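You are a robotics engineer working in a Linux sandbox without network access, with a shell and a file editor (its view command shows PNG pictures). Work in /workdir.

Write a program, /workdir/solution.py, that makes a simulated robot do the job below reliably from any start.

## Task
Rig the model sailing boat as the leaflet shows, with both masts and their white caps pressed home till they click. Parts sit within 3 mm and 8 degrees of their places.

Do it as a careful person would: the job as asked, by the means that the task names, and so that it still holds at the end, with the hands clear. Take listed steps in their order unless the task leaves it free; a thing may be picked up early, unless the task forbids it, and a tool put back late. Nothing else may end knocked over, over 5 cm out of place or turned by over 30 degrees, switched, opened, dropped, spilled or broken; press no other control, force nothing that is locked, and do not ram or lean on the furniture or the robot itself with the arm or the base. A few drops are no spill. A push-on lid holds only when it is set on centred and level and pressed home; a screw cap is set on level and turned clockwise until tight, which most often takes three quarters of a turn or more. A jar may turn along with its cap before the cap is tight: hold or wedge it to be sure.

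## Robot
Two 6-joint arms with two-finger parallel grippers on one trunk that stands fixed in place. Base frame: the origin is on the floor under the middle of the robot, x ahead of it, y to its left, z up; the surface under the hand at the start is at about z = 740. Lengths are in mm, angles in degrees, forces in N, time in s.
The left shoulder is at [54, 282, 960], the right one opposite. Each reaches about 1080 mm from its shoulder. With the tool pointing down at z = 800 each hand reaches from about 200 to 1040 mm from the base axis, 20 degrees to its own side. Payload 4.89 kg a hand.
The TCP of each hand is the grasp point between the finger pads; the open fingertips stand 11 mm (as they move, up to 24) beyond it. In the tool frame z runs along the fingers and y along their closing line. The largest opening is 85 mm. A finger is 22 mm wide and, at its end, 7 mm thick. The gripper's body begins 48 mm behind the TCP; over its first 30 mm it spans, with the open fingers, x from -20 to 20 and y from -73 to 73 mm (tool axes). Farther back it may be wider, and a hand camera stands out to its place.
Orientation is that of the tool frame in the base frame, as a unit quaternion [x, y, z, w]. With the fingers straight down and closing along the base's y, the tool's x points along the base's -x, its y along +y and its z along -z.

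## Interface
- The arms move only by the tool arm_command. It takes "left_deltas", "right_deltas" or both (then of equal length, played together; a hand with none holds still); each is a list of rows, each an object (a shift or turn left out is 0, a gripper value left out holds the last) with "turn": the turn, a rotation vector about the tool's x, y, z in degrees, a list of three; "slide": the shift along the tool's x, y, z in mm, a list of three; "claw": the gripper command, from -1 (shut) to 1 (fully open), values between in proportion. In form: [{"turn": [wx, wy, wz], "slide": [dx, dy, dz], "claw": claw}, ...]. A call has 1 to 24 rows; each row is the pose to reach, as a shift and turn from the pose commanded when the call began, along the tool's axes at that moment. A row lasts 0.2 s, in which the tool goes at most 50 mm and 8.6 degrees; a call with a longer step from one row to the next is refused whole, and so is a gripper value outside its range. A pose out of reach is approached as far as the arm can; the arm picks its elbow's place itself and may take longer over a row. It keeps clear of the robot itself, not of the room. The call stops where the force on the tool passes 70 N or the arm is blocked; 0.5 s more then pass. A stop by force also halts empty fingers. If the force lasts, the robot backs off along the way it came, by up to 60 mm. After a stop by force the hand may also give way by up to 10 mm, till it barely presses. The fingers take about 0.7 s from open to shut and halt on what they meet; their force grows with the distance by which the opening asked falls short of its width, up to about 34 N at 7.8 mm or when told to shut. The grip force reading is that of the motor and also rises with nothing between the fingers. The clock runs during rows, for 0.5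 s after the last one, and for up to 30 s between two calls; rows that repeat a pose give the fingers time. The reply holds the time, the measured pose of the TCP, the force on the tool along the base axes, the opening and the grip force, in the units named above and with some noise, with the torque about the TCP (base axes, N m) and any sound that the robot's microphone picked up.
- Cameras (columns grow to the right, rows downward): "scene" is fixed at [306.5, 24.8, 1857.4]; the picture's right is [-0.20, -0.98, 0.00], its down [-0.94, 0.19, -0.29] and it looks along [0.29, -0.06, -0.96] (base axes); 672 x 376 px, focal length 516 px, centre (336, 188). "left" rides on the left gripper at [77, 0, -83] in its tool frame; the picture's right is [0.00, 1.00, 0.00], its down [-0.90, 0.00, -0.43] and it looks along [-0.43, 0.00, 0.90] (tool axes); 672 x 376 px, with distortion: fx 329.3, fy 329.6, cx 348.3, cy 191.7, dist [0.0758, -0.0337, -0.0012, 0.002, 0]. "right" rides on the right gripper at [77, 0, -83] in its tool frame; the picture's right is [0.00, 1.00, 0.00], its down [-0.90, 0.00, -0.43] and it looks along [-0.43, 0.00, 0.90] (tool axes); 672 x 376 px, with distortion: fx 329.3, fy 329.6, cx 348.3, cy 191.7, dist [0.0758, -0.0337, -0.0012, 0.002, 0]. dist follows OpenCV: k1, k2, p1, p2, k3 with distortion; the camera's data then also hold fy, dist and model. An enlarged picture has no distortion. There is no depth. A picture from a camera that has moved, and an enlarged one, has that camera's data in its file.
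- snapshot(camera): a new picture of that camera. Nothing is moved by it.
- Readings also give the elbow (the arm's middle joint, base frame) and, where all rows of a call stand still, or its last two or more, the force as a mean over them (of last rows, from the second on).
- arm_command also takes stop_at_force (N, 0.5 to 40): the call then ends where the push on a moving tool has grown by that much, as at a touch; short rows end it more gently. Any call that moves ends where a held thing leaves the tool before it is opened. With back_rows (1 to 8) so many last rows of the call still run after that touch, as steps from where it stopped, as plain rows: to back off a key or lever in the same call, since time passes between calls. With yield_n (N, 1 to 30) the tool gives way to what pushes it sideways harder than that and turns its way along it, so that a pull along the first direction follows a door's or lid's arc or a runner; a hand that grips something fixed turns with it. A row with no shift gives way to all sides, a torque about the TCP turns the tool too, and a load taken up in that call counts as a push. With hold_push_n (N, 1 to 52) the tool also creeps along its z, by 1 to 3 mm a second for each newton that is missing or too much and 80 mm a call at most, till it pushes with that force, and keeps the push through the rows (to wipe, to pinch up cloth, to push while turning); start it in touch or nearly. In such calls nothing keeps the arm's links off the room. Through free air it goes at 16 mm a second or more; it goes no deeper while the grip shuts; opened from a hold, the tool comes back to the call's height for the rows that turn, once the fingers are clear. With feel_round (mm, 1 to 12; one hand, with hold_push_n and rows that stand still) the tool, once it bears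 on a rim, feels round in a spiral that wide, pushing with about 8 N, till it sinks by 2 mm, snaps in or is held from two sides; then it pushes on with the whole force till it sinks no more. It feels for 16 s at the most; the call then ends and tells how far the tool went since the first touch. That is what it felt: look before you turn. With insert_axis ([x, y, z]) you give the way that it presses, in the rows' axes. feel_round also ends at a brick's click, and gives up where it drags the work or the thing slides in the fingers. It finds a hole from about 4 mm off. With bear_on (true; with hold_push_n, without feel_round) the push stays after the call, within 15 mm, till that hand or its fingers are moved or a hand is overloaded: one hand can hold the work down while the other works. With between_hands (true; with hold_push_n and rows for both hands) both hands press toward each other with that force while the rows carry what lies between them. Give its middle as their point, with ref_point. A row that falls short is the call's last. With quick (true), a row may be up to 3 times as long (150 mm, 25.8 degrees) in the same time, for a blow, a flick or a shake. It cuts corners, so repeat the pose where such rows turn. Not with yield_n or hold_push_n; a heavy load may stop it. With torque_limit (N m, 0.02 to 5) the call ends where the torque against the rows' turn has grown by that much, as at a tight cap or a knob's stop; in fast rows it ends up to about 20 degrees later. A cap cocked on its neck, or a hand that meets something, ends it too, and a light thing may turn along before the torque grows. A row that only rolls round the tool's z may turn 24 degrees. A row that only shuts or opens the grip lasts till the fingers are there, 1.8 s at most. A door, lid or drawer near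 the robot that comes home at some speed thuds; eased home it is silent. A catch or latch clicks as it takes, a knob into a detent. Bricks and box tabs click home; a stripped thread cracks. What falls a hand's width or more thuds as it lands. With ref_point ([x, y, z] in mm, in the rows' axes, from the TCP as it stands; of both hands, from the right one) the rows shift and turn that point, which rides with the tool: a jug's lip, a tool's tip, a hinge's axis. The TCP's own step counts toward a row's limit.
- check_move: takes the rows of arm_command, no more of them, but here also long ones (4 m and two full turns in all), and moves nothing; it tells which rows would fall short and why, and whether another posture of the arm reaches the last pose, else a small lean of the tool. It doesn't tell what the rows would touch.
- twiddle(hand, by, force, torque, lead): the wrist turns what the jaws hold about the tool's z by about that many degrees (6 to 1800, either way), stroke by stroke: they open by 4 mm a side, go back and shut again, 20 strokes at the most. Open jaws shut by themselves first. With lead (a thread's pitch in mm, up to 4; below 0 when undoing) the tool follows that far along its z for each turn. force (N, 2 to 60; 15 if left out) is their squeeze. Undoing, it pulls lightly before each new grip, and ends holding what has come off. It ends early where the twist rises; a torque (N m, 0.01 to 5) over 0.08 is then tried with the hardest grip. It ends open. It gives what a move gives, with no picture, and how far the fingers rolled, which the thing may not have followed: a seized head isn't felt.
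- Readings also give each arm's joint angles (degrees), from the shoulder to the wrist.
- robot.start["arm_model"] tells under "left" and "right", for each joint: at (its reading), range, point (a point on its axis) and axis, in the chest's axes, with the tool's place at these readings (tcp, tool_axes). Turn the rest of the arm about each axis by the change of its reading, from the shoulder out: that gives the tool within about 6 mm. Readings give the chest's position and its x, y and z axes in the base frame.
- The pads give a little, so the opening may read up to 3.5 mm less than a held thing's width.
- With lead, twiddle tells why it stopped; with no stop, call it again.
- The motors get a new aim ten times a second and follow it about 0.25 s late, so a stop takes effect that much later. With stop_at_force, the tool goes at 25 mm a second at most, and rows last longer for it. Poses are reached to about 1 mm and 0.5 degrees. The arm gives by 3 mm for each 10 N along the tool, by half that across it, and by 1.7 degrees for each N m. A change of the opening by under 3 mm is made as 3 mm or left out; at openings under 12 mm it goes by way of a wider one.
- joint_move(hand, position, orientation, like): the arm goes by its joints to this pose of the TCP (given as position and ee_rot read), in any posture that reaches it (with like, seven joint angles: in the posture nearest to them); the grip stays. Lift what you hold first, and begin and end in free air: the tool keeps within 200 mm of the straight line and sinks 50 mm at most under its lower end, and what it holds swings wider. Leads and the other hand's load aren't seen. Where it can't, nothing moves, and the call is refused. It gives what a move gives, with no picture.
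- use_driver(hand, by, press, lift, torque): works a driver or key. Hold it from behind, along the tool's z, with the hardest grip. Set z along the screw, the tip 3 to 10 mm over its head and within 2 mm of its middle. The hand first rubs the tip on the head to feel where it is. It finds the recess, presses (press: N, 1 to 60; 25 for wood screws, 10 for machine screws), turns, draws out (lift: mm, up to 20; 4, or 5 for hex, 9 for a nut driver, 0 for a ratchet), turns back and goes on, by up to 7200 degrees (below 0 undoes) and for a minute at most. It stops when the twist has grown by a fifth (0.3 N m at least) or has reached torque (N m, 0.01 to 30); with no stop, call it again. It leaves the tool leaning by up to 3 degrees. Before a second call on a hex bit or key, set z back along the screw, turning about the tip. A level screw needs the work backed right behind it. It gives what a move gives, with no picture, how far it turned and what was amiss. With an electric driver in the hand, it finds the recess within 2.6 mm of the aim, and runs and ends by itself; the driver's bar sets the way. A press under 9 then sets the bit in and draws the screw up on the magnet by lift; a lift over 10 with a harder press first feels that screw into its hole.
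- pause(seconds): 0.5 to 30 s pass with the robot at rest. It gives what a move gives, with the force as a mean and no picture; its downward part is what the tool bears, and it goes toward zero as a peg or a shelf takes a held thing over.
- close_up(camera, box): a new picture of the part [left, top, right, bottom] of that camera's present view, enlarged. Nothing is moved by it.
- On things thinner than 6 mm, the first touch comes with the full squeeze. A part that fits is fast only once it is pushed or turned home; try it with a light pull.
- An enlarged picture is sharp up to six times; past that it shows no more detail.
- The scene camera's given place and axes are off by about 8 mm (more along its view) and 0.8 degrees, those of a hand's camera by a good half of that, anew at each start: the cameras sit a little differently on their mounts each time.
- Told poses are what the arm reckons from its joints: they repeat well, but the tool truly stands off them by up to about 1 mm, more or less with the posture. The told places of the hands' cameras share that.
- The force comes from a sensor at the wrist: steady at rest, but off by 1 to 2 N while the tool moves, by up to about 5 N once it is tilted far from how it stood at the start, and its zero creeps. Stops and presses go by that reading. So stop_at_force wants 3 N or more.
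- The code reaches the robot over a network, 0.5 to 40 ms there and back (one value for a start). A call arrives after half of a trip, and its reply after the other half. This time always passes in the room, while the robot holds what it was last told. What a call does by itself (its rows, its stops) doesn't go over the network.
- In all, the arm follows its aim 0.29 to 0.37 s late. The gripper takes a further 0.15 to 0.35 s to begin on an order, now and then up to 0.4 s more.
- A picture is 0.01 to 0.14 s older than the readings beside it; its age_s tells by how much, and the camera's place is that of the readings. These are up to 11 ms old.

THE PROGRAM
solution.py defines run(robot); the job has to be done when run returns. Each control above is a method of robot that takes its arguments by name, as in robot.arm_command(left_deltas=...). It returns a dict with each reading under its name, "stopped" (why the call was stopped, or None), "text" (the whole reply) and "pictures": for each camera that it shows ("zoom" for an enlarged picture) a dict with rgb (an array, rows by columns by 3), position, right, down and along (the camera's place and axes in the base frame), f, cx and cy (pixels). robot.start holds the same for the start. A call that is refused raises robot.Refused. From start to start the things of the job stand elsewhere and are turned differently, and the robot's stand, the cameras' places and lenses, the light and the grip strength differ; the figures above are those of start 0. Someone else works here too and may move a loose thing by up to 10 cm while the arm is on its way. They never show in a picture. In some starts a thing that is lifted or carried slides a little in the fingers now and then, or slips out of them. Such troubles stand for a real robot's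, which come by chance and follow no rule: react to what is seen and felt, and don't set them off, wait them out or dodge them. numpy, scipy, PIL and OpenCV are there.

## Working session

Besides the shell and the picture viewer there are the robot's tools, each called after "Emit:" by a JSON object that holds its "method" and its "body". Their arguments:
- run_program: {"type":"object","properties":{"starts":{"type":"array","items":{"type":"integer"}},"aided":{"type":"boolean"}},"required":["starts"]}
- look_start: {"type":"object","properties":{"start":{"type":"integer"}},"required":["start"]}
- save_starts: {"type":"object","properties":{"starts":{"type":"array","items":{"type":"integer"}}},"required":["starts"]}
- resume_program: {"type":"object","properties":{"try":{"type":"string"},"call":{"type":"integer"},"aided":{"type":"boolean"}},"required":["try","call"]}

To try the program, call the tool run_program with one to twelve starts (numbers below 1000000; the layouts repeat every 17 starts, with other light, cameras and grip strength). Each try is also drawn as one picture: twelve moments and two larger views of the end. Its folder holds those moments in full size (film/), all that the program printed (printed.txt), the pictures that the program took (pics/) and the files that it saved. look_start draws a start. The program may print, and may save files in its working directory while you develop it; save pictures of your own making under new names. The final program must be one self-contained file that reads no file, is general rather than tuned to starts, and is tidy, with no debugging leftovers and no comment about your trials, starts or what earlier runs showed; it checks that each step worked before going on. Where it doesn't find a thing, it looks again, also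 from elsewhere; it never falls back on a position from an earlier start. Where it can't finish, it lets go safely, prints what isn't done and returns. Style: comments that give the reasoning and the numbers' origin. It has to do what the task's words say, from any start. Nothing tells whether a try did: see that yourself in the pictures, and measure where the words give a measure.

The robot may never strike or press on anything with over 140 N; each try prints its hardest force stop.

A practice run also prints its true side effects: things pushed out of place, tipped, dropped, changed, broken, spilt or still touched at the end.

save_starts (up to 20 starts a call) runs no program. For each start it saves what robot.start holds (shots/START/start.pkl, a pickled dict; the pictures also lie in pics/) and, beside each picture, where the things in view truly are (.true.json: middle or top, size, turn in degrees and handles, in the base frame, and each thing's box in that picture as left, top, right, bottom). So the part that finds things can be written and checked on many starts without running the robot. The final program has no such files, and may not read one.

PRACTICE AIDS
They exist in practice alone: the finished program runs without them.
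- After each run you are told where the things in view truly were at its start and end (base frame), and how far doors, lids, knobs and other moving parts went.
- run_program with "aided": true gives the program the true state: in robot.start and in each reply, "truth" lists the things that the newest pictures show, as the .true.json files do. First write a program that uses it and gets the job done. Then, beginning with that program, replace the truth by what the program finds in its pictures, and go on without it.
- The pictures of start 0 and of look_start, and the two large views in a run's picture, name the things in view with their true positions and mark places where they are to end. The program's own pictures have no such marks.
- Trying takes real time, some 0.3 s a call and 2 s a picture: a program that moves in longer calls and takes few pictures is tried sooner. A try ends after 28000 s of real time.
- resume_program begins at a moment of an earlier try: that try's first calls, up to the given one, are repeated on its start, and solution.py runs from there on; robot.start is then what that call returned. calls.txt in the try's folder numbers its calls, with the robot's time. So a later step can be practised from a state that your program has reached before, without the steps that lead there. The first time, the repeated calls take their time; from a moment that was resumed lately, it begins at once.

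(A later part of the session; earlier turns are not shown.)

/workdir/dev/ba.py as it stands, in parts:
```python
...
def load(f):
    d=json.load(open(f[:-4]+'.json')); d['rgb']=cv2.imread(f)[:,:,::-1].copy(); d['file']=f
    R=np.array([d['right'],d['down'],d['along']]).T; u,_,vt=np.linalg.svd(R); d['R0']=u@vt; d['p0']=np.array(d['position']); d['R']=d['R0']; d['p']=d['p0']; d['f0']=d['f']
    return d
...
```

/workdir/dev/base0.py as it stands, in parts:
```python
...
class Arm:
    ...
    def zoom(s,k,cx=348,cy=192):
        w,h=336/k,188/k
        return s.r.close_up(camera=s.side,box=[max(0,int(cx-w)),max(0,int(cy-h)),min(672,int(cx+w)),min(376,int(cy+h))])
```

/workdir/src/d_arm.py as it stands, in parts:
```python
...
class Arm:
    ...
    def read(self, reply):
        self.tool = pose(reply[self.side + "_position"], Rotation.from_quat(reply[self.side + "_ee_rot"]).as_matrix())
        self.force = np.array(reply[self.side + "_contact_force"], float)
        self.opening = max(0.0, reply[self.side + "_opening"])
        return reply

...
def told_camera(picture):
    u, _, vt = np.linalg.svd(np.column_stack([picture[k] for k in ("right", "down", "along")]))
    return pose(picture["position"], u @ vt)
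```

Emit:
{"method": "run_program", "body": {"starts": [18,17], "aided": true}}

```text
start 18: the program ran to its end; ended at 104 s after 69 calls; force stops 0; side effects: none; picture: runs/012_start18/film.png
truly, at the start (base frame, mm): model boat hull middle [908.0, -16.0, 790.0], turned 94.0 degrees; hiking pole middle [751.0, -453.0, 763.0], turned 88.0 degrees; hiking pole middle [733.0, -418.0, 763.0], turned 90.0 degrees; hiking pole middle [733.0, -386.0, 763.0], turned 90.0 degrees; hiking pole middle [733.0, -354.0, 763.0], turned 90.0 degrees; hiking pole middle [733.0, -322.0, 763.0], turned 90.0 degrees; hiking pole middle [733.0, -290.0, 763.0], turned 90.0 degrees; thwart middle [687.0, -200.0, 761.0], turned 89.0 degrees; thwart middle [685.0, -145.0, 761.0], turned 90.0 degrees; thwart middle [685.0, -89.0, 761.0], turned 90.0 degrees; water keg middle [780.0, -146.0, 758.0], turned 173.0 degrees; water keg middle [763.0, 247.0, 758.0], turned -26.0 degrees; name board middle [685.0, 115.0, 764.0], turned 90.0 degrees; steering oar middle [930.0, 334.0, 782.0], turned 90.0 degrees; mainsail middle [595.0, 287.0, 746.0], turned -38.0 degrees; foresail middle [732.0, 414.0, 776.0], turned -171.0 degrees
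truly, at the end (base frame, mm): model boat hull middle [908.0, -16.0, 790.0], turned 94.0 degrees; hiking pole middle [751.0, -453.0, 763.0], turned 88.0 degrees; hiking pole middle [733.0, -418.0, 763.0], turned 90.0 degrees; hiking pole middle [733.0, -386.0, 763.0], turned 90.0 degrees; hiking pole middle [733.0, -354.0, 763.0], turned 90.0 degrees; hiking pole middle [733.0, -322.0, 763.0], turned 90.0 degrees; hiking pole middle [733.0, -290.0, 763.0], turned 90.0 degrees; thwart middle [687.0, -200.0, 761.0], turned 89.0 degrees; thwart middle [685.0, -145.0, 761.0], turned 90.0 degrees; thwart middle [685.0, -89.0, 761.0], turned 90.0 degrees; water keg middle [780.0, -146.0, 758.0], turned 173.0 degrees; water keg middle [763.0, 247.0, 758.0], turned -26.0 degrees; name board middle [685.0, 115.0, 764.0], turned 90.0 degrees; steering oar middle [930.0, 334.0, 782.0], turned 90.0 degrees; mainsail middle [595.0, 287.0, 746.0], turned -38.0 degrees; foresail middle [732.0, 414.0, 776.0], turned -171.0 degrees

start 17: the program ran to its end; ended at 109 s after 69 calls; force stops 0; side effects: none; picture: runs/012_start17/film.png
truly, at the start (base frame, mm): model boat hull middle [575.0, -16.0, 790.0], turned -90.0 degrees; hiking pole middle [716.0, 400.0, 763.0], turned -90.0 degrees; hiking pole middle [716.0, 368.0, 763.0], turned -90.0 degrees; hiking pole middle [716.0, 336.0, 763.0], turned -90.0 degrees; hiking pole middle [716.0, 304.0, 763.0], turned -90.0 degrees; hiking pole middle [716.0, 272.0, 763.0], turned -90.0 degrees; hiking pole middle [716.0, 240.0, 763.0], turned -90.0 degrees; thwart middle [763.0, 146.0, 761.0], turned -85.0 degrees; thwart middle [765.0, 95.0, 761.0], turned -90.0 degrees; thwart middle [762.0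, 47.0, 761.0], turned -91.0 degrees; water keg middle [693.0, -142.0, 751.0], turned 88.0 degrees; water keg middle [726.0, -213.0, 766.0], turned 154.0 degrees; name board middle [765.0, -165.0, 764.0], turned -90.0 degrees; steering oar middle [520.0, -384.0, 782.0], turned -90.0 degrees; mainsail middle [777.0, -371.0, 750.0], turned 179.0 degrees; foresail middle [606.0, -395.0, 837.0], turned -90.0 degrees
truly, at the end (base frame, mm): model boat hull middle [575.0, -16.0, 790.0], turned -90.0 degrees; hiking pole middle [716.0, 400.0, 763.0], turned -90.0 degrees; hiking pole middle [716.0, 368.0, 763.0], turned -90.0 degrees; hiking pole middle [716.0, 336.0, 763.0], turned -90.0 degrees; hiking pole middle [716.0, 304.0, 763.0], turned -90.0 degrees; hiking pole middle [716.0, 272.0, 763.0], turned -90.0 degrees; hiking pole middle [716.0, 240.0, 763.0], turned -90.0 degrees; thwart middle [763.0, 146.0, 761.0], turned -85.0 degrees; thwart middle [765.0, 95.0, 761.0], turned -90.0 degrees; thwart middle [762.0, 47.0, 761.0], turned -91.0 degrees; water keg middle [693.0, -142.0, 751.0], turned 88.0 degrees; water keg middle [726.0, -213.0, 766.0], turned 154.0 degrees; name board middle [765.0, -165.0, 764.0], turned -90.0 degrees; steering oar middle [520.0, -384.0, 782.0], turned -90.0 degrees; mainsail middle [777.0, -371.0, 750.0], turned 179.0 degrees; foresail middle [606.0, -395.0, 837.0], turned -90.0 degrees
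```

```bash
cd /workdir; ls runs | tail -3
```

```text
011_start17
012_start17
012_start18
```

Emit:
{"method": "run_program", "body": {"starts": [19,20,21,22,24,25,27,28,29,31], "aided": true}}

```text
start 19: the program ran to its end; ended at 110 s after 69 calls; force stops 0; side effects: none; picture: runs/013_start19/film.png
truly, at the start (base frame, mm): model boat hull middle [627.0, 67.0, 790.0], turned -88.0 degrees; hiking pole middle [791.0, 506.0, 763.0], turned -87.0 degrees; hiking pole middle [766.0, 468.0, 763.0], turned -90.0 degrees; hiking pole middle [766.0, 436.0, 763.0], turned -90.0 degrees; hiking pole middle [766.0, 404.0, 763.0], turned -90.0 degrees; hiking pole middle [766.0, 372.0, 763.0], turned -90.0 degrees; hiking pole middle [766.0, 340.0, 763.0], turned -90.0 degrees; thwart middle [808.0, 242.0, 761.0], turned -90.0 degrees; thwart middle [815.0, 195.0, 761.0], turned -90.0 degrees; thwart middle [815.0, 139.0, 761.0], turned -90.0 degrees; water keg middle [777.0, -26.0, 766.0], turned 104.0 degrees; water keg middle [761.0, -74.0, 758.0], turned 173.0 degrees; name board middle [815.0, -65.0, 764.0], turned -90.0 degrees; steering oar middle [570.0, -284.0, 782.0], turned -90.0 degrees; mainsail middle [867.0, -256.0, 750.0], turned 173.0 degrees; foresail middle [656.0, -295.0, 837.0], turned -90.0 degrees
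truly, at the end (base frame, mm): model boat hull middle [627.0, 67.0, 790.0], turned -88.0 degrees; hiking pole middle [791.0, 506.0, 763.0], turned -87.0 degrees; hiking pole middle [766.0, 468.0, 763.0], turned -90.0 degrees; hiking pole middle [766.0, 436.0, 763.0], turned -90.0 degrees; hiking pole middle [766.0, 404.0, 763.0], turned -90.0 degrees; hiking pole middle [766.0, 372.0, 763.0], turned -90.0 degrees; hiking pole middle [766.0, 340.0, 763.0], turned -90.0 degrees; thwart middle [808.0, 242.0, 761.0], turned -90.0 degrees; thwart middle [815.0, 195.0, 761.0], turned -90.0 degrees; thwart middle [815.0, 139.0, 761.0], turned -90.0 degrees; water keg middle [777.0, -26.0, 766.0], turned 104.0 degrees; water keg middle [761.0, -74.0, 758.0], turned 173.0 degrees; name board middle [815.0, -65.0, 764.0], turned -90.0 degrees; steering oar middle [570.0, -284.0, 782.0], turned -90.0 degrees; mainsail middle [867.0, -256.0, 750.0], turned 173.0 degrees; foresail middle [656.0, -295.0, 837.0], turned -90.0 degrees

start 20: the program ran to its end; ended at 105 s after 68 calls; force stops 0; side effects: none; picture: runs/013_start20/film.png
truly, at the start (base frame, mm): model boat hull middle [916.0, -92.0, 790.0], turned -80.0 degrees; hiking pole middle [685.0, -508.0, 763.0], turned 93.0 degrees; hiking pole middle [683.0, -468.0, 763.0], turned 90.0 degrees; hiking pole middle [683.0, -436.0, 763.0], turned 90.0 degrees; hiking pole middle [683.0, -404.0, 763.0], turned 90.0 degrees; hiking pole middle [683.0, -372.0, 763.0], turned 90.0 degrees; hiking pole middle [683.0, -340.0, 763.0], turned 90.0 degrees; thwart middle [637.0, -239.0, 761.0], turned 88.0 degrees; thwart middle [635.0, -195.0, 761.0], turned 90.0 degrees; thwart middle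 [633.0, -134.0, 761.0], turned 89.0 degrees; water keg middle [769.0, 146.0, 758.0], turned 6.0 degrees; water keg middle [733.0, -294.0, 758.0], turned -23.0 degrees; name board middle [635.0, 65.0, 764.0], turned 90.0 degrees; steering oar middle [880.0, 284.0, 782.0], turned 90.0 degrees; mainsail middle [667.0, 273.0, 851.0], turned 90.0 degrees; foresail middle [794.0, 295.0, 837.0], turned 90.0 degrees
truly, at the end (base frame, mm): model boat hull middle [916.0, -92.0, 790.0], turned -80.0 degrees; hiking pole middle [685.0, -508.0, 763.0], turned 93.0 degrees; hiking pole middle [683.0, -468.0, 763.0], turned 90.0 degrees; hiking pole middle [683.0, -436.0, 763.0], turned 90.0 degrees; hiking pole middle [683.0, -404.0, 763.0], turned 90.0 degrees; hiking pole middle [683.0, -372.0, 763.0], turned 90.0 degrees; hiking pole middle [683.0, -340.0, 763.0], turned 90.0 degrees; thwart middle [637.0, -239.0, 761.0], turned 88.0 degrees; thwart middle [635.0, -195.0, 761.0], turned 90.0 degrees; thwart middle [633.0, -134.0, 761.0], turned 89.0 degrees; water keg middle [769.0, 146.0, 758.0], turned 6.0 degrees; water keg middle [733.0, -294.0, 758.0], turned -23.0 degrees; name board middle [635.0, 65.0, 764.0], turned 90.0 degrees; steering oar middle [880.0, 284.0, 782.0], turned 90.0 degrees; mainsail middle [667.0, 273.0, 851.0], turned 90.0 degrees; foresail middle [794.0, 295.0, 837.0], turned 90.0 degrees

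start 21: the program ran to its end; ended at 106 s after 68 calls; force stops 0; side effects: none; picture: runs/013_start21/film.png
truly, at the start (base frame, mm): model boat hull middle [527.0, 206.0, 790.0], turned -79.0 degrees; hiking pole middle [788.0, 507.0, 763.0], turned -87.0 degrees; hiking pole middle [766.0, 468.0, 763.0], turned -90.0 degrees; hiking pole middle [766.0, 436.0, 763.0], turned -90.0 degrees; hiking pole middle [766.0, 404.0, 763.0], turned -90.0 degrees; hiking pole middle [766.0, 372.0, 763.0], turned -90.0 degrees; hiking pole middle [766.0, 340.0, 763.0], turned -90.0 degrees; thwart middle [815.0, 251.0, 761.0], turned -90.0 degrees; thwart middle [815.0, 195.0, 761.0], turned -90.0 degrees; thwart middle [817.0, 152.0, 761.0], turned -91.0 degrees; water keg middle [897.0, 352.0, 758.0], turned 106.0 degrees; water keg middle [818.0, 89.0, 766.0], turned 180.0 degrees; name board middle [815.0, -65.0, 764.0], turned -90.0 degrees; steering oar middle [570.0, -284.0, 782.0], turned -90.0 degrees; mainsail middle [888.0, -252.0, 746.0], turned -62.0 degrees; foresail middle [481.0, -140.0, 746.0], turned 0.0 degrees
truly, at the end (base frame, mm): model boat hull middle [527.0, 206.0, 790.0], turned -79.0 degrees; hiking pole middle [788.0, 507.0, 763.0], turned -87.0 degrees; hiking pole middle [766.0, 468.0, 763.0], turned -90.0 degrees; hiking pole middle [766.0, 436.0, 763.0], turned -90.0 degrees; hiking pole middle [766.0, 404.0, 763.0], turned -90.0 degrees; hiking pole middle [766.0, 372.0, 763.0], turned -90.0 degrees; hiking pole middle [766.0, 340.0, 763.0], turned -90.0 degrees; thwart middle [815.0, 251.0, 761.0], turned -90.0 degrees; thwart middle [815.0, 195.0, 761.0], turned -90.0 degrees; thwart middle [817.0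, 152.0, 761.0], turned -91.0 degrees; water keg middle [897.0, 352.0, 758.0], turned 106.0 degrees; water keg middle [818.0, 89.0, 766.0], turned 180.0 degrees; name board middle [815.0, -65.0, 764.0], turned -90.0 degrees; steering oar middle [570.0, -284.0, 782.0], turned -90.0 degrees; mainsail middle [888.0, -252.0, 746.0], turned -62.0 degrees; foresail middle [481.0, -140.0, 746.0], turned 0.0 degrees

start 22: the program ran to its end; ended at 105 s after 69 calls; force stops 0; side effects: none; picture: runs/013_start22/film.png
truly, at the start (base frame, mm): model boat hull middle [610.0, 68.0, 790.0], turned -86.0 degrees; hiking pole middle [771.0, 504.0, 763.0], turned -89.0 degrees; hiking pole middle [766.0, 468.0, 763.0], turned -90.0 degrees; hiking pole middle [766.0, 436.0, 763.0], turned -90.0 degrees; hiking pole middle [766.0, 404.0, 763.0], turned -90.0 degrees; hiking pole middle [766.0, 372.0, 763.0], turned -90.0 degrees; hiking pole middle [766.0, 340.0, 763.0], turned -90.0 degrees; thwart middle [813.0, 248.0, 761.0], turned -85.0 degrees; thwart middle [814.0, 187.0, 761.0], turned -90.0 degrees; thwart middle [813.0, 116.0, 759.0], turned -90.0 degrees; water keg middle [960.0, -175.0, 758.0], turned -39.0 degrees; water keg middle [868.0, 41.0, 758.0], turned -104.0 degrees; name board middle [815.0, -65.0, 764.0], turned -90.0 degrees; steering oar middle [570.0, -284.0, 782.0], turned -90.0 degrees; mainsail middle [783.0, -273.0, 851.0], turned -90.0 degrees; foresail middle [656.0, -295.0, 837.0], turned -90.0 degrees
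truly, at the end (base frame, mm): model boat hull middle [610.0, 68.0, 790.0], turned -86.0 degrees; hiking pole middle [771.0, 504.0, 763.0], turned -89.0 degrees; hiking pole middle [766.0, 468.0, 763.0], turned -90.0 degrees; hiking pole middle [766.0, 436.0, 763.0], turned -90.0 degrees; hiking pole middle [766.0, 404.0, 763.0], turned -90.0 degrees; hiking pole middle [766.0, 372.0, 763.0], turned -90.0 degrees; hiking pole middle [766.0, 340.0, 763.0], turned -90.0 degrees; thwart middle [813.0, 248.0, 761.0], turned -85.0 degrees; thwart middle [814.0, 187.0, 761.0], turned -90.0 degrees; thwart middle [813.0, 116.0, 759.0], turned -90.0 degrees; water keg middle [960.0, -175.0, 758.0], turned -39.0 degrees; water keg middle [868.0, 41.0, 758.0], turned -104.0 degrees; name board middle [815.0, -65.0, 764.0], turned -90.0 degrees; steering oar middle [570.0, -284.0, 782.0], turned -90.0 degrees; mainsail middle [783.0, -273.0, 851.0], turned -90.0 degrees; foresail middle [656.0, -295.0, 837.0], turned -90.0 degrees

start 24: the program ran to its end; ended at 107 s after 69 calls; force stops 0; side effects: none; picture: runs/013_start24/film.png
truly, at the start (base frame, mm): model boat hull middle [657.0, -71.0, 790.0], turned -93.0 degrees; hiking pole middle [836.0, 353.0, 763.0], turned -88.0 degrees; hiking pole middle [816.0, 318.0, 763.0], turned -90.0 degrees; hiking pole middle [816.0, 286.0, 763.0], turned -90.0 degrees; hiking pole middle [816.0, 254.0, 763.0], turned -90.0 degrees; hiking pole middle [816.0, 222.0, 763.0], turned -90.0 degrees; hiking pole middle [816.0, 190.0, 763.0], turned -90.0 degrees; thwart middle [865.0, 101.0, 761.0], turned -90.0 degrees; thwart middle [865.0, 45.0, 761.0], turned -90.0 degrees; thwart middle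 [865.0, -11.0, 761.0], turned -90.0 degrees; water keg middle [780.0, -26.0, 758.0], turned -51.0 degrees; water keg middle [879.0, -350.0, 758.0], turned -87.0 degrees; name board middle [865.0, -215.0, 764.0], turned -90.0 degrees; steering oar middle [620.0, -434.0, 782.0], turned -90.0 degrees; mainsail middle [871.0, -524.0, 776.0], turned 49.0 degrees; foresail middle [679.0, -437.0, 761.0], turned 10.0 degrees
truly, at the end (base frame, mm): model boat hull middle [657.0, -71.0, 790.0], turned -93.0 degrees; hiking pole middle [836.0, 353.0, 763.0], turned -88.0 degrees; hiking pole middle [816.0, 318.0, 763.0], turned -90.0 degrees; hiking pole middle [816.0, 286.0, 763.0], turned -90.0 degrees; hiking pole middle [816.0, 254.0, 763.0], turned -90.0 degrees; hiking pole middle [816.0, 222.0, 763.0], turned -90.0 degrees; hiking pole middle [816.0, 190.0, 763.0], turned -90.0 degrees; thwart middle [865.0, 101.0, 761.0], turned -90.0 degrees; thwart middle [865.0, 45.0, 761.0], turned -90.0 degrees; thwart middle [865.0, -11.0, 761.0], turned -90.0 degrees; water keg middle [780.0, -26.0, 758.0], turned -51.0 degrees; name board middle [865.0, -215.0, 764.0], turned -90.0 degrees; steering oar middle [620.0, -434.0, 782.0], turned -90.0 degrees; mainsail middle [871.0, -524.0, 776.0], turned 49.0 degrees; foresail middle [679.0, -437.0, 761.0], turned 10.0 degrees; masthead cap middle [790.0, -247.0, 749.0], turned -55.0 degrees

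start 25: the program ran to its end; ended at 104 s after 69 calls; force stops 0; side effects: none; picture: runs/013_start25/film.png
truly, at the start (base frame, mm): model boat hull middle [575.0, 84.0, 790.0], turned -90.0 degrees; hiking pole middle [716.0, 500.0, 763.0], turned -90.0 degrees; hiking pole middle [716.0, 468.0, 763.0], turned -90.0 degrees; hiking pole middle [716.0, 436.0, 763.0], turned -90.0 degrees; hiking pole middle [716.0, 404.0, 763.0], turned -90.0 degrees; hiking pole middle [716.0, 372.0, 763.0], turned -90.0 degrees; hiking pole middle [716.0, 340.0, 763.0], turned -90.0 degrees; thwart middle [765.0, 251.0, 761.0], turned -90.0 degrees; thwart middle [765.0, 195.0, 761.0], turned -90.0 degrees; thwart middle [765.0, 139.0, 761.0], turned -90.0 degrees; water keg middle [685.0, -52.0, 751.0], turned 91.0 degrees; water keg middle [678.0, -241.0, 758.0], turned 1.0 degrees; name board middle [765.0, -65.0, 764.0], turned -90.0 degrees; steering oar middle [520.0, -284.0, 782.0], turned -90.0 degrees; mainsail middle [851.0, -246.0, 749.0], turned 155.0 degrees; foresail middle [634.0, -463.0, 746.0], turned 134.0 degrees
truly, at the end (base frame, mm): model boat hull middle [575.0, 84.0, 790.0], turned -90.0 degrees; hiking pole middle [716.0, 500.0, 763.0], turned -90.0 degrees; hiking pole middle [716.0, 468.0, 763.0], turned -90.0 degrees; hiking pole middle [716.0, 436.0, 763.0], turned -90.0 degrees; hiking pole middle [716.0, 404.0, 763.0], turned -90.0 degrees; hiking pole middle [716.0, 372.0, 763.0], turned -90.0 degrees; hiking pole middle [716.0, 340.0, 763.0], turned -90.0 degrees; thwart middle [765.0, 251.0, 761.0], turned -90.0 degrees; thwart middle [765.0, 195.0, 761.0], turned -90.0 degrees; thwart middle [765.0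, 139.0, 761.0], turned -90.0 degrees; water keg middle [685.0, -52.0, 751.0], turned 91.0 degrees; water keg middle [678.0, -241.0, 758.0], turned 1.0 degrees; name board middle [765.0, -65.0, 764.0], turned -90.0 degrees; steering oar middle [520.0, -284.0, 782.0], turned -90.0 degrees; mainsail middle [851.0, -246.0, 749.0], turned 155.0 degrees; foresail middle [634.0, -463.0, 746.0], turned 134.0 degrees

start 27: the program ran to its end; ended at 107 s after 69 calls; force stops 0; side effects: none; picture: runs/013_start27/film.png
truly, at the start (base frame, mm): model boat hull middle [675.0, 66.0, 790.0], turned 90.0 degrees; hiking pole middle [534.0, -350.0, 763.0], turned 90.0 degrees; hiking pole middle [534.0, -318.0, 763.0], turned 90.0 degrees; hiking pole middle [534.0, -286.0, 763.0], turned 90.0 degrees; hiking pole middle [534.0, -254.0, 763.0], turned 90.0 degrees; hiking pole middle [534.0, -222.0, 763.0], turned 90.0 degrees; hiking pole middle [534.0, -190.0, 763.0], turned 90.0 degrees; thwart middle [480.0, -91.0, 761.0], turned 94.0 degrees; thwart middle [485.0, -45.0, 761.0], turned 90.0 degrees; thwart middle [484.0, 51.0, 751.0], turned 93.0 degrees; water keg middle [543.0, 200.0, 758.0], turned -30.0 degrees; water keg middle [379.0, 311.0, 758.0], turned -109.0 degrees; name board middle [485.0, 215.0, 764.0], turned 90.0 degrees; steering oar middle [730.0, 434.0, 782.0], turned 90.0 degrees; mainsail middle [495.0, 446.0, 773.0], turned 70.0 degrees; foresail middle [644.0, 445.0, 837.0], turned 90.0 degrees
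truly, at the end (base frame, mm): model boat hull middle [675.0, 66.0, 790.0], turned 90.0 degrees; hiking pole middle [534.0, -350.0, 763.0], turned 90.0 degrees; hiking pole middle [534.0, -318.0, 763.0], turned 90.0 degrees; hiking pole middle [534.0, -286.0, 763.0], turned 90.0 degrees; hiking pole middle [534.0, -254.0, 763.0], turned 90.0 degrees; hiking pole middle [534.0, -222.0, 763.0], turned 90.0 degrees; hiking pole middle [534.0, -190.0, 763.0], turned 90.0 degrees; thwart middle [480.0, -91.0, 761.0], turned 94.0 degrees; thwart middle [485.0, -45.0, 761.0], turned 90.0 degrees; thwart middle [484.0, 51.0, 751.0], turned 93.0 degrees; water keg middle [543.0, 200.0, 758.0], turned -30.0 degrees; water keg middle [379.0, 311.0, 758.0], turned -109.0 degrees; name board middle [485.0, 215.0, 764.0], turned 90.0 degrees; steering oar middle [730.0, 434.0, 782.0], turned 90.0 degrees; mainsail middle [495.0, 446.0, 773.0], turned 70.0 degrees; foresail middle [644.0, 445.0, 837.0], turned 90.0 degrees

start 28: the program ran to its end; ended at 108 s after 69 calls; force stops 0; side effects: none; picture: runs/013_start28/film.png
truly, at the start (base frame, mm): model boat hull middle [856.0, -25.0, 790.0], turned 91.0 degrees; hiking pole middle [683.0, -400.0, 763.0], turned 90.0 degrees; hiking pole middle [683.0, -368.0, 763.0], turned 90.0 degrees; hiking pole middle [683.0, -336.0, 763.0], turned 90.0 degrees; hiking pole middle [683.0, -304.0, 763.0], turned 90.0 degrees; hiking pole middle [683.0, -272.0, 763.0], turned 90.0 degrees; hiking pole middle [680.0, -237.0, 763.0], turned 90.0 degrees; thwart middle [629.0, -139.0, 761.0], turned 88.0 degrees; thwart middle [635.0, -95.0, 761.0], turned 90.0 degrees; thwart middle [635.0, -39.0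, 761.0], turned 90.0 degrees; water keg middle [728.0, -99.0, 758.0], turned -55.0 degrees; water keg middle [563.0, -289.0, 758.0], turned 158.0 degrees; name board middle [635.0, 165.0, 764.0], turned 90.0 degrees; steering oar middle [880.0, 384.0, 782.0], turned 90.0 degrees; mainsail middle [667.0, 373.0, 851.0], turned 90.0 degrees; foresail middle [1052.0, 379.0, 746.0], turned -140.0 degrees
truly, at the end (base frame, mm): model boat hull middle [856.0, -25.0, 790.0], turned 91.0 degrees; hiking pole middle [683.0, -400.0, 763.0], turned 90.0 degrees; hiking pole middle [683.0, -368.0, 763.0], turned 90.0 degrees; hiking pole middle [683.0, -336.0, 763.0], turned 90.0 degrees; hiking pole middle [683.0, -304.0, 763.0], turned 90.0 degrees; hiking pole middle [683.0, -272.0, 763.0], turned 90.0 degrees; hiking pole middle [680.0, -237.0, 763.0], turned 90.0 degrees; thwart middle [629.0, -139.0, 761.0], turned 88.0 degrees; thwart middle [635.0, -95.0, 761.0], turned 90.0 degrees; thwart middle [635.0, -39.0, 761.0], turned 90.0 degrees; water keg middle [728.0, -99.0, 758.0], turned -55.0 degrees; water keg middle [563.0, -289.0, 758.0], turned 158.0 degrees; name board middle [635.0, 165.0, 764.0], turned 90.0 degrees; steering oar middle [880.0, 384.0, 782.0], turned 90.0 degrees; mainsail middle [667.0, 373.0, 851.0], turned 90.0 degrees; foresail middle [1052.0, 379.0, 746.0], turned -140.0 degrees

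start 29: the program ran to its end; ended at 107 s after 69 calls; force stops 0; side effects: none; picture: runs/013_start29/film.png
truly, at the start (base frame, mm): model boat hull middle [662.0, 24.0, 790.0], turned -92.0 degrees; hiking pole middle [821.0, 460.0, 763.0], turned -94.0 degrees; hiking pole middle [816.0, 418.0, 763.0], turned -90.0 degrees; hiking pole middle [816.0, 386.0, 763.0], turned -90.0 degrees; hiking pole middle [816.0, 354.0, 763.0], turned -90.0 degrees; hiking pole middle [816.0, 322.0, 763.0], turned -90.0 degrees; hiking pole middle [816.0, 290.0, 763.0], turned -90.0 degrees; thwart middle [862.0, 196.0, 761.0], turned -92.0 degrees; thwart middle [865.0, 145.0, 761.0], turned -90.0 degrees; thwart middle [865.0, 59.0, 757.0], turned -86.0 degrees; water keg middle [785.0, 157.0, 758.0], turned 123.0 degrees; water keg middle [783.0, 108.0, 758.0], turned -15.0 degrees; name board middle [865.0, -115.0, 764.0], turned -90.0 degrees; steering oar middle [620.0, -334.0, 782.0], turned -90.0 degrees; mainsail middle [927.0, -320.0, 750.0], turned 160.0 degrees; foresail middle [839.0, -451.0, 757.0], turned 124.0 degrees
truly, at the end (base frame, mm): model boat hull middle [662.0, 24.0, 790.0], turned -92.0 degrees; hiking pole middle [821.0, 460.0, 763.0], turned -94.0 degrees; hiking pole middle [816.0, 418.0, 763.0], turned -90.0 degrees; hiking pole middle [816.0, 386.0, 763.0], turned -90.0 degrees; hiking pole middle [816.0, 354.0, 763.0], turned -90.0 degrees; hiking pole middle [816.0, 322.0, 763.0], turned -90.0 degrees; hiking pole middle [816.0, 290.0, 763.0], turned -90.0 degrees; thwart middle [862.0, 196.0, 761.0], turned -92.0 degrees; thwart middle [865.0, 145.0, 761.0], turned -90.0 degrees; thwart middle [865.0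, 59.0, 757.0], turned -86.0 degrees; water keg middle [785.0, 157.0, 758.0], turned 123.0 degrees; water keg middle [783.0, 108.0, 758.0], turned -15.0 degrees; name board middle [865.0, -115.0, 764.0], turned -90.0 degrees; steering oar middle [620.0, -334.0, 782.0], turned -90.0 degrees; mainsail middle [927.0, -320.0, 750.0], turned 160.0 degrees; foresail middle [839.0, -451.0, 757.0], turned 124.0 degrees

start 31: the program ran to its end; ended at 107 s after 69 calls; force stops 0; side effects: none; picture: runs/013_start31/film.png
truly, at the start (base frame, mm): model boat hull middle [568.0, -91.0, 790.0], turned -89.0 degrees; hiking pole middle [702.0, 359.0, 763.0], turned -87.0 degrees; hiking pole middle [716.0, 318.0, 763.0], turned -90.0 degrees; hiking pole middle [716.0, 286.0, 763.0], turned -90.0 degrees; hiking pole middle [716.0, 254.0, 763.0], turned -90.0 degrees; hiking pole middle [716.0, 222.0, 763.0], turned -90.0 degrees; hiking pole middle [716.0, 190.0, 763.0], turned -90.0 degrees; thwart middle [765.0, 101.0, 761.0], turned -90.0 degrees; thwart middle [764.0, 35.0, 761.0], turned -88.0 degrees; thwart middle [765.0, -11.0, 761.0], turned -90.0 degrees; water keg middle [694.0, -208.0, 758.0], turned 122.0 degrees; water keg middle [677.0, -366.0, 758.0], turned -116.0 degrees; name board middle [765.0, -215.0, 764.0], turned -90.0 degrees; steering oar middle [520.0, -434.0, 782.0], turned -90.0 degrees; mainsail middle [860.0, -497.0, 747.0], turned -110.0 degrees; foresail middle [473.0, -472.0, 748.0], turned -106.0 degrees
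truly, at the end (base frame, mm): model boat hull middle [568.0, -91.0, 790.0], turned -89.0 degrees; hiking pole middle [702.0, 359.0, 763.0], turned -87.0 degrees; hiking pole middle [716.0, 318.0, 763.0], turned -90.0 degrees; hiking pole middle [716.0, 286.0, 763.0], turned -90.0 degrees; hiking pole middle [716.0, 254.0, 763.0], turned -90.0 degrees; hiking pole middle [716.0, 222.0, 763.0], turned -90.0 degrees; hiking pole middle [716.0, 190.0, 763.0], turned -90.0 degrees; thwart middle [765.0, 101.0, 761.0], turned -90.0 degrees; thwart middle [764.0, 35.0, 761.0], turned -88.0 degrees; thwart middle [765.0, -11.0, 761.0], turned -90.0 degrees; water keg middle [694.0, -208.0, 758.0], turned 122.0 degrees; water keg middle [677.0, -366.0, 758.0], turned -116.0 degrees; name board middle [765.0, -215.0, 764.0], turned -90.0 degrees; steering oar middle [520.0, -434.0, 782.0], turned -90.0 degrees; mainsail middle [860.0, -497.0, 747.0], turned -110.0 degrees; foresail middle [473.0, -472.0, 748.0], turned -106.0 degrees
```

```bash
cd /workdir; ls runs | tail -10 | tr '\n' ' '; cat dev/eng0.py | head -120
```

```text
013_start19 013_start20 013_start21 013_start22 013_start24 013_start25 013_start27 013_start28 013_start29 013_start31 """offline engine for measuring"""
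import numpy as np, cv2, glob, pickle
from scipy.spatial.transform import Rotation as Rot
from scipy.interpolate import CubicSpline
from ba import load
np.set_printoptions(precision=2,suppress=True,linewidth=170)
def unit(v): v=np.asarray(v,float); return v/np.linalg.norm(v,axis=-1,keepdims=True)
def pose(p=(0,0,0),r=(0,0,0)):
    T=np.eye(4); T[:3,:3]=Rot.from_rotvec(r,degrees=True).as_matrix(); T[:3,3]=p; return T
def ap(T,P): return np.asarray(P,float)@T[:3,:3].T+T[:3,3]
def frame(z):
    z=unit(z); x=unit(np.cross([0,1,0] if abs(z[1])<.9 else [1,0,0],z)); return np.c_[x,np.cross(z,x),z]
class Model:
    def __init__(s): s.E=[]; s.S=[]
    def line(s,a,b,r=0,n=8):
        a,b=np.array(a,float),np.array(b,float); t=(np.arange(n)+.5)/n*.9+.05
        for q in ([r,-r] if r else [0]): s.E.append(np.c_[a+t[:,None]*(b-a),np.tile(unit(b-a),(n,1)),np.full(n,q)])
    def loop(s,P,n=8):
        for i in range(len(P)): s.line(P[i-1],P[i],n=n)
    def circle(s,c,r,ax=(0,0,1),n=16):
        F=frame(ax); a=np.arange(n)*2*np.pi/n; s.E.append(np.c_[c+r*np.c_[np.cos(a),np.sin(a),0*a]@F.T,np.c_[-np.sin(a),np.cos(a),0*a]@F.T,0*a])
    def rect(s,c,w,h,n=8): s.loop([np.add(c,(i*w/2,j*h/2,0)) for i,j in ((1,1),(-1,1),(-1,-1),(1,-1))],n)
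    def box(s,c,size,R=np.eye(3),edges=True,n=8,bottom=False):
        h=np.array(size)/2; c=np.array(c,float); s.S.append((c,R,h,0))
        if edges:
            for k in range(3):
                for i in (1,-1):
                    for j in (1,-1):
                        a=np.roll([1,i,j],k)*h; b=np.roll([-1,i,j],k)*h
                        if bottom or max(a[2],b[2])>0: s.line(c+R@a,c+R@b,n=n)
    def rod(s,a,b,r,n=8):
        a,b=np.array(a,float),np.array(b,float); s.S.append(((a+b)/2,frame(b-a),np.array([r,r,np.linalg.norm(b-a)/2]),1))
        if n: s.line(a,b,r,n)
    def done(s): s.E=np.vstack(s.E); return s
def points(m,T,cam):
    P=ap(T,m.E[:,:3]); t=m.E[:,3:6]@T[:3,:3].T; r=m.E[:,6:]
    return P+r*unit(np.cross(t,P-cam)),t
def hidden(m,T,P,cam):
    I=np.linalg.inv(T); P=ap(I,P); d=unit(ap(I,cam)-P); out=np.zeros(len(P),bool)
    for c,R,h,rd in m.S:
        o=(P-c)@R; v=d@R; v=np.where(abs(v)<1e-9,1e-9,v); h=np.maximum(h-.35,.05)
        a=(-h-o)/v; b=(h-o)/v; lo=np.minimum(a,b).max(1); hi=np.maximum(a,b).min(1)
        if rd:
            A=(v[:,:2]**2).sum(1); B=(o[:,:2]*v[:,:2]).sum(1); D=B*B-A*((o[:,:2]**2).sum(1)-h[0]**2); q=np.sqrt(np.maximum(D,0))
            lo=np.maximum(lo,(-B-q)/A); hi=np.minimum(hi,(-B+q)/A)
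        out|=(hi>np.maximum(lo,0)+1e-3)
    return out
def project(v,C,P):
    q=(P-C[:3,3])@C[:3,:3]; return q[:,:2]/q[:,2:]*v['f']+[v['cx']+v.get('o',0),v['cy']+v.get('o',0)]
def match(v,C,P,t,L):
    if 'im' not in v: v['im']=cv2.GaussianBlur(v['rgb'].astype(np.float32),(0,0),.7)
    u=project(v,C,P); d=unit(project(v,C,P+t*.1)-u); n=np.c_[-d[:,1],d[:,0]]
    k=int(np.ceil(L*2))+2; s=np.arange(-k,k+1)
    pr=0
    for a in (-1,0,1):
        g=(u[:,None]+a*d[:,None]+s[None,:,None]*n[:,None]).astype(np.float32)
        pr=pr+cv2.remap(v['im'],g[...,0],g[...,1],cv2.INTER_LINEAR,borderMode=cv2.BORDER_REPLICATE)/3
    g=np.linalg.norm(pr[:,2:]-pr[:,:-2],axis=2)/2; s=s[1:-1]
    pk=(g[:,1:-1]>=g[:,2:])&(g[:,1:-1]>g[:,:-2]); sc=pk*g[:,1:-1]/(g[:,1:-1]+15)*np.exp(-.5*(s[1:-1]/L)**2)
    i=sc.argmax(1)+1; r=np.arange(len(i)); a,b,c=g[r,i-1],g[r,i],g[r,i+1]
    off=s[i]+np.clip(.5*(a-c)/np.minimum(a-2*b+c,-1e-6),-.5,.5)
    w=(b>4)*b/(b+12)*(sc.max(1)>0)*(u[:,0]>4)*(u[:,0]<668)*(u[:,1]>4)*(u[:,1]<372)
    return u+n*off[:,None],n,w
def view(run,n):
    d=load(glob.glob(f'../runs/{run:03d}_*/pics/{n:03d}_zoom.png')[0]); C=np.eye(4); C[:3,:3]=d['R0']; C[:3,3]=d['p0']; d['C']=C; d['name']=f'{run}.{n}'; d['o']=-.5; return d
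def fit(build,par,free,views,cal,Ls=(2,2,1,1,.6,.4),freecal=False,vprior=(.4,.06),show=True,dv=None):
    """build(par)-> list of (model,T)"""
    par=dict(par); cal=np.array(cal,float); dv=np.zeros((len(views),6)) if dv is None else dv
    cam=lambda i,cal,dv: views[i]['C']@pose(cal[:3],cal[3:6])@pose(dv[:3],dv[3:])
    for L in Ls:
        objs=build(par); alt=[build({**par,k:par[k]+1e-3}) for k in free]; nf=len(free); N=nf+6+6*len(views)
        H=np.zeros((N,N)); g=np.zeros(N); st=[]
        for i,v in enumerate(views):
            C=cam(i,cal,dv[i]); pts=lambda O,C: [np.vstack(x) for x in zip(*[points(m,T,C[:3,3]) for m,T in O])]
            P,t=pts(objs,C); ok=np.ones(len(P),bool); u=project(v,C,P); ok&=(abs(u-[336,188])<[332,184]).all(1)
            for m,T in objs: ok[ok]&=~hidden(m,T,P[ok],C[:3,3])
            ok&=abs((unit(P-C[:3,3])*t).sum(1))<.95
            if ok.sum()<5: st.append('-'); v['dr']=(u[ok],u[ok],u[ok,0]*0); continue
            mm=np.linalg.norm(P[ok]-C[:3,3],axis=1).mean()/v['f']
            q,n,w=match(v,C,P[ok],t[ok],max(1,L/mm)); f=lambda P,C: ((project(v,C,P[ok])-q)*n).sum(1)*mm
            r=f(P,C); J=np.zeros((len(r),N))
            for k,O in enumerate(alt): J[:,k]=(f(pts(O,C)[0],C)-r)/1e-3
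            for k in range(6):
                e=np.eye(6)[k]*1e-3; J[:,nf+6+6*i+k]=(f(P,cam(i,cal,dv[i]+e))-r)/1e-3
                if freecal: J[:,nf+k]=J[:,nf+6+6*i+k]
            W=w/(1+(r/(L*.6))**2)**2/.3**2/4; H+=J.T@(J*W[:,None]); g+=J.T@(W*r); st.append('%.2f'%np.median(abs(r[w>0]))); v['dr']=(u[ok],q,w)
        pw=np.r_[np.full(nf+6,.02),np.tile(np.repeat(1/np.array(vprior)**2,3),len(views))]; g[nf+6:]+=pw[nf+6:]*dv.ravel()
        x=-np.linalg.solve(H+np.diag(pw),g)
        for k,key in enumerate(free): par[key]+=x[k]
        cal+=x[nf:nf+6]; dv=dv+x[nf+6:].reshape(-1,6)
    if show:
        sd=np.sqrt(np.diag(np.linalg.inv(H+np.diag(pw))))
        print('res',*st); print('cal',cal); print(', '.join(f'{k}={par[k]:.2f}'+('?' if sd[i]>.6 else '') for i,k in enumerate(free)))
    return par,cal,dv
def draw(views,out='/tmp/m.png',cols=2):
    A=[]
    for v in views:
        im=v['rgb'][:,:,::-1].copy()
        for u,q,w in zip(*v['dr']): cv2.circle(im,tuple((u*16).astype(int)),16,(255,0,0) if w>0 and np.linalg.norm(u-q)<1.2 else (255,0,255),-1,cv2.LINE_AA,4)
        A.append(im)
    while len(A)%cols: A.append(A[0]*0)
    cv2.imwrite(out,np.vstack([np.hstack(A[i:i+cols]) for i in range(0,len(A),cols)]))
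```

```bash
cd /workdir
cat > dev/lib.py <<'E'
import glob,pickle,json,sys,time,os
for _f in sorted(glob.glob('/workdir/src/*.py')): exec(compile(open(_f).read(),_f,'exec'))
np.set_printoptions(precision=2,suppress=True,linewidth=170)
STARTS=[17,18,19,20,21,22,24,25,27,28,29,31]
def raw(start):
    d=glob.glob(f'/workdir/runs/01[23]_start{start}')[0]
    V=pickle.load(open(d+'/views.pkl','rb'))
    for v,f in zip(V,sorted(glob.glob(d+'/pics/*zoom.png'))): v['rgb']=cv2.imread(f)[:,:,::-1].copy()
    return V
def truth(start):
    out={}
    for f in glob.glob(f'/workdir/shots/{start%17}/pics/*.true.json'):
        for t in json.load(open(f))['things']: out[(t['name'],tuple(t['centre']))]=t
    return list(out.values())
E
cat > dev/ortho.py <<'E'
from lib import *
A=[]
for s in STARTS:
    X_,Y_=np.meshgrid(np.arange(1130,350,-2.4),np.arange(640,-640,-2.4),indexing='ij'); P=np.stack([X_,Y_,0*X_+760],-1)
    best=np.full(X_.shape,9.); im=np.zeros(X_.shape+(3,),np.uint8)
    for v in raw(s):
        if v['kind']!='survey': continue
        C=told_camera(v); q=(P-C[:3,3])@C[:3,:3]; u=(q[...,:2]/q[...,2:]*v['f']+[v['cx'],v['cy']]).astype(np.float32)
        ok=(u[...,0]>0)&(u[...,0]<671)&(u[...,1]>0)&(u[...,1]<375); c=abs(u[...,1]-188)/188; m=ok&(c<best)
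        im[m]=cv2.remap(cv2.GaussianBlur(v['rgb'],(0,0),1),u[...,0],u[...,1],cv2.INTER_LINEAR)[m]; best[m]=c[m]
    im=im[:,:,::-1].copy(); cv2.putText(im,str(s),(4,16),0,.6,(255,0,255),2); A.append(im)
cv2.imwrite('/tmp/m.png',np.vstack([np.hstack(A[i:i+3]) for i in range(0,12,3)]))
E
cd dev && python ortho.py
```

```text
(no output)
```

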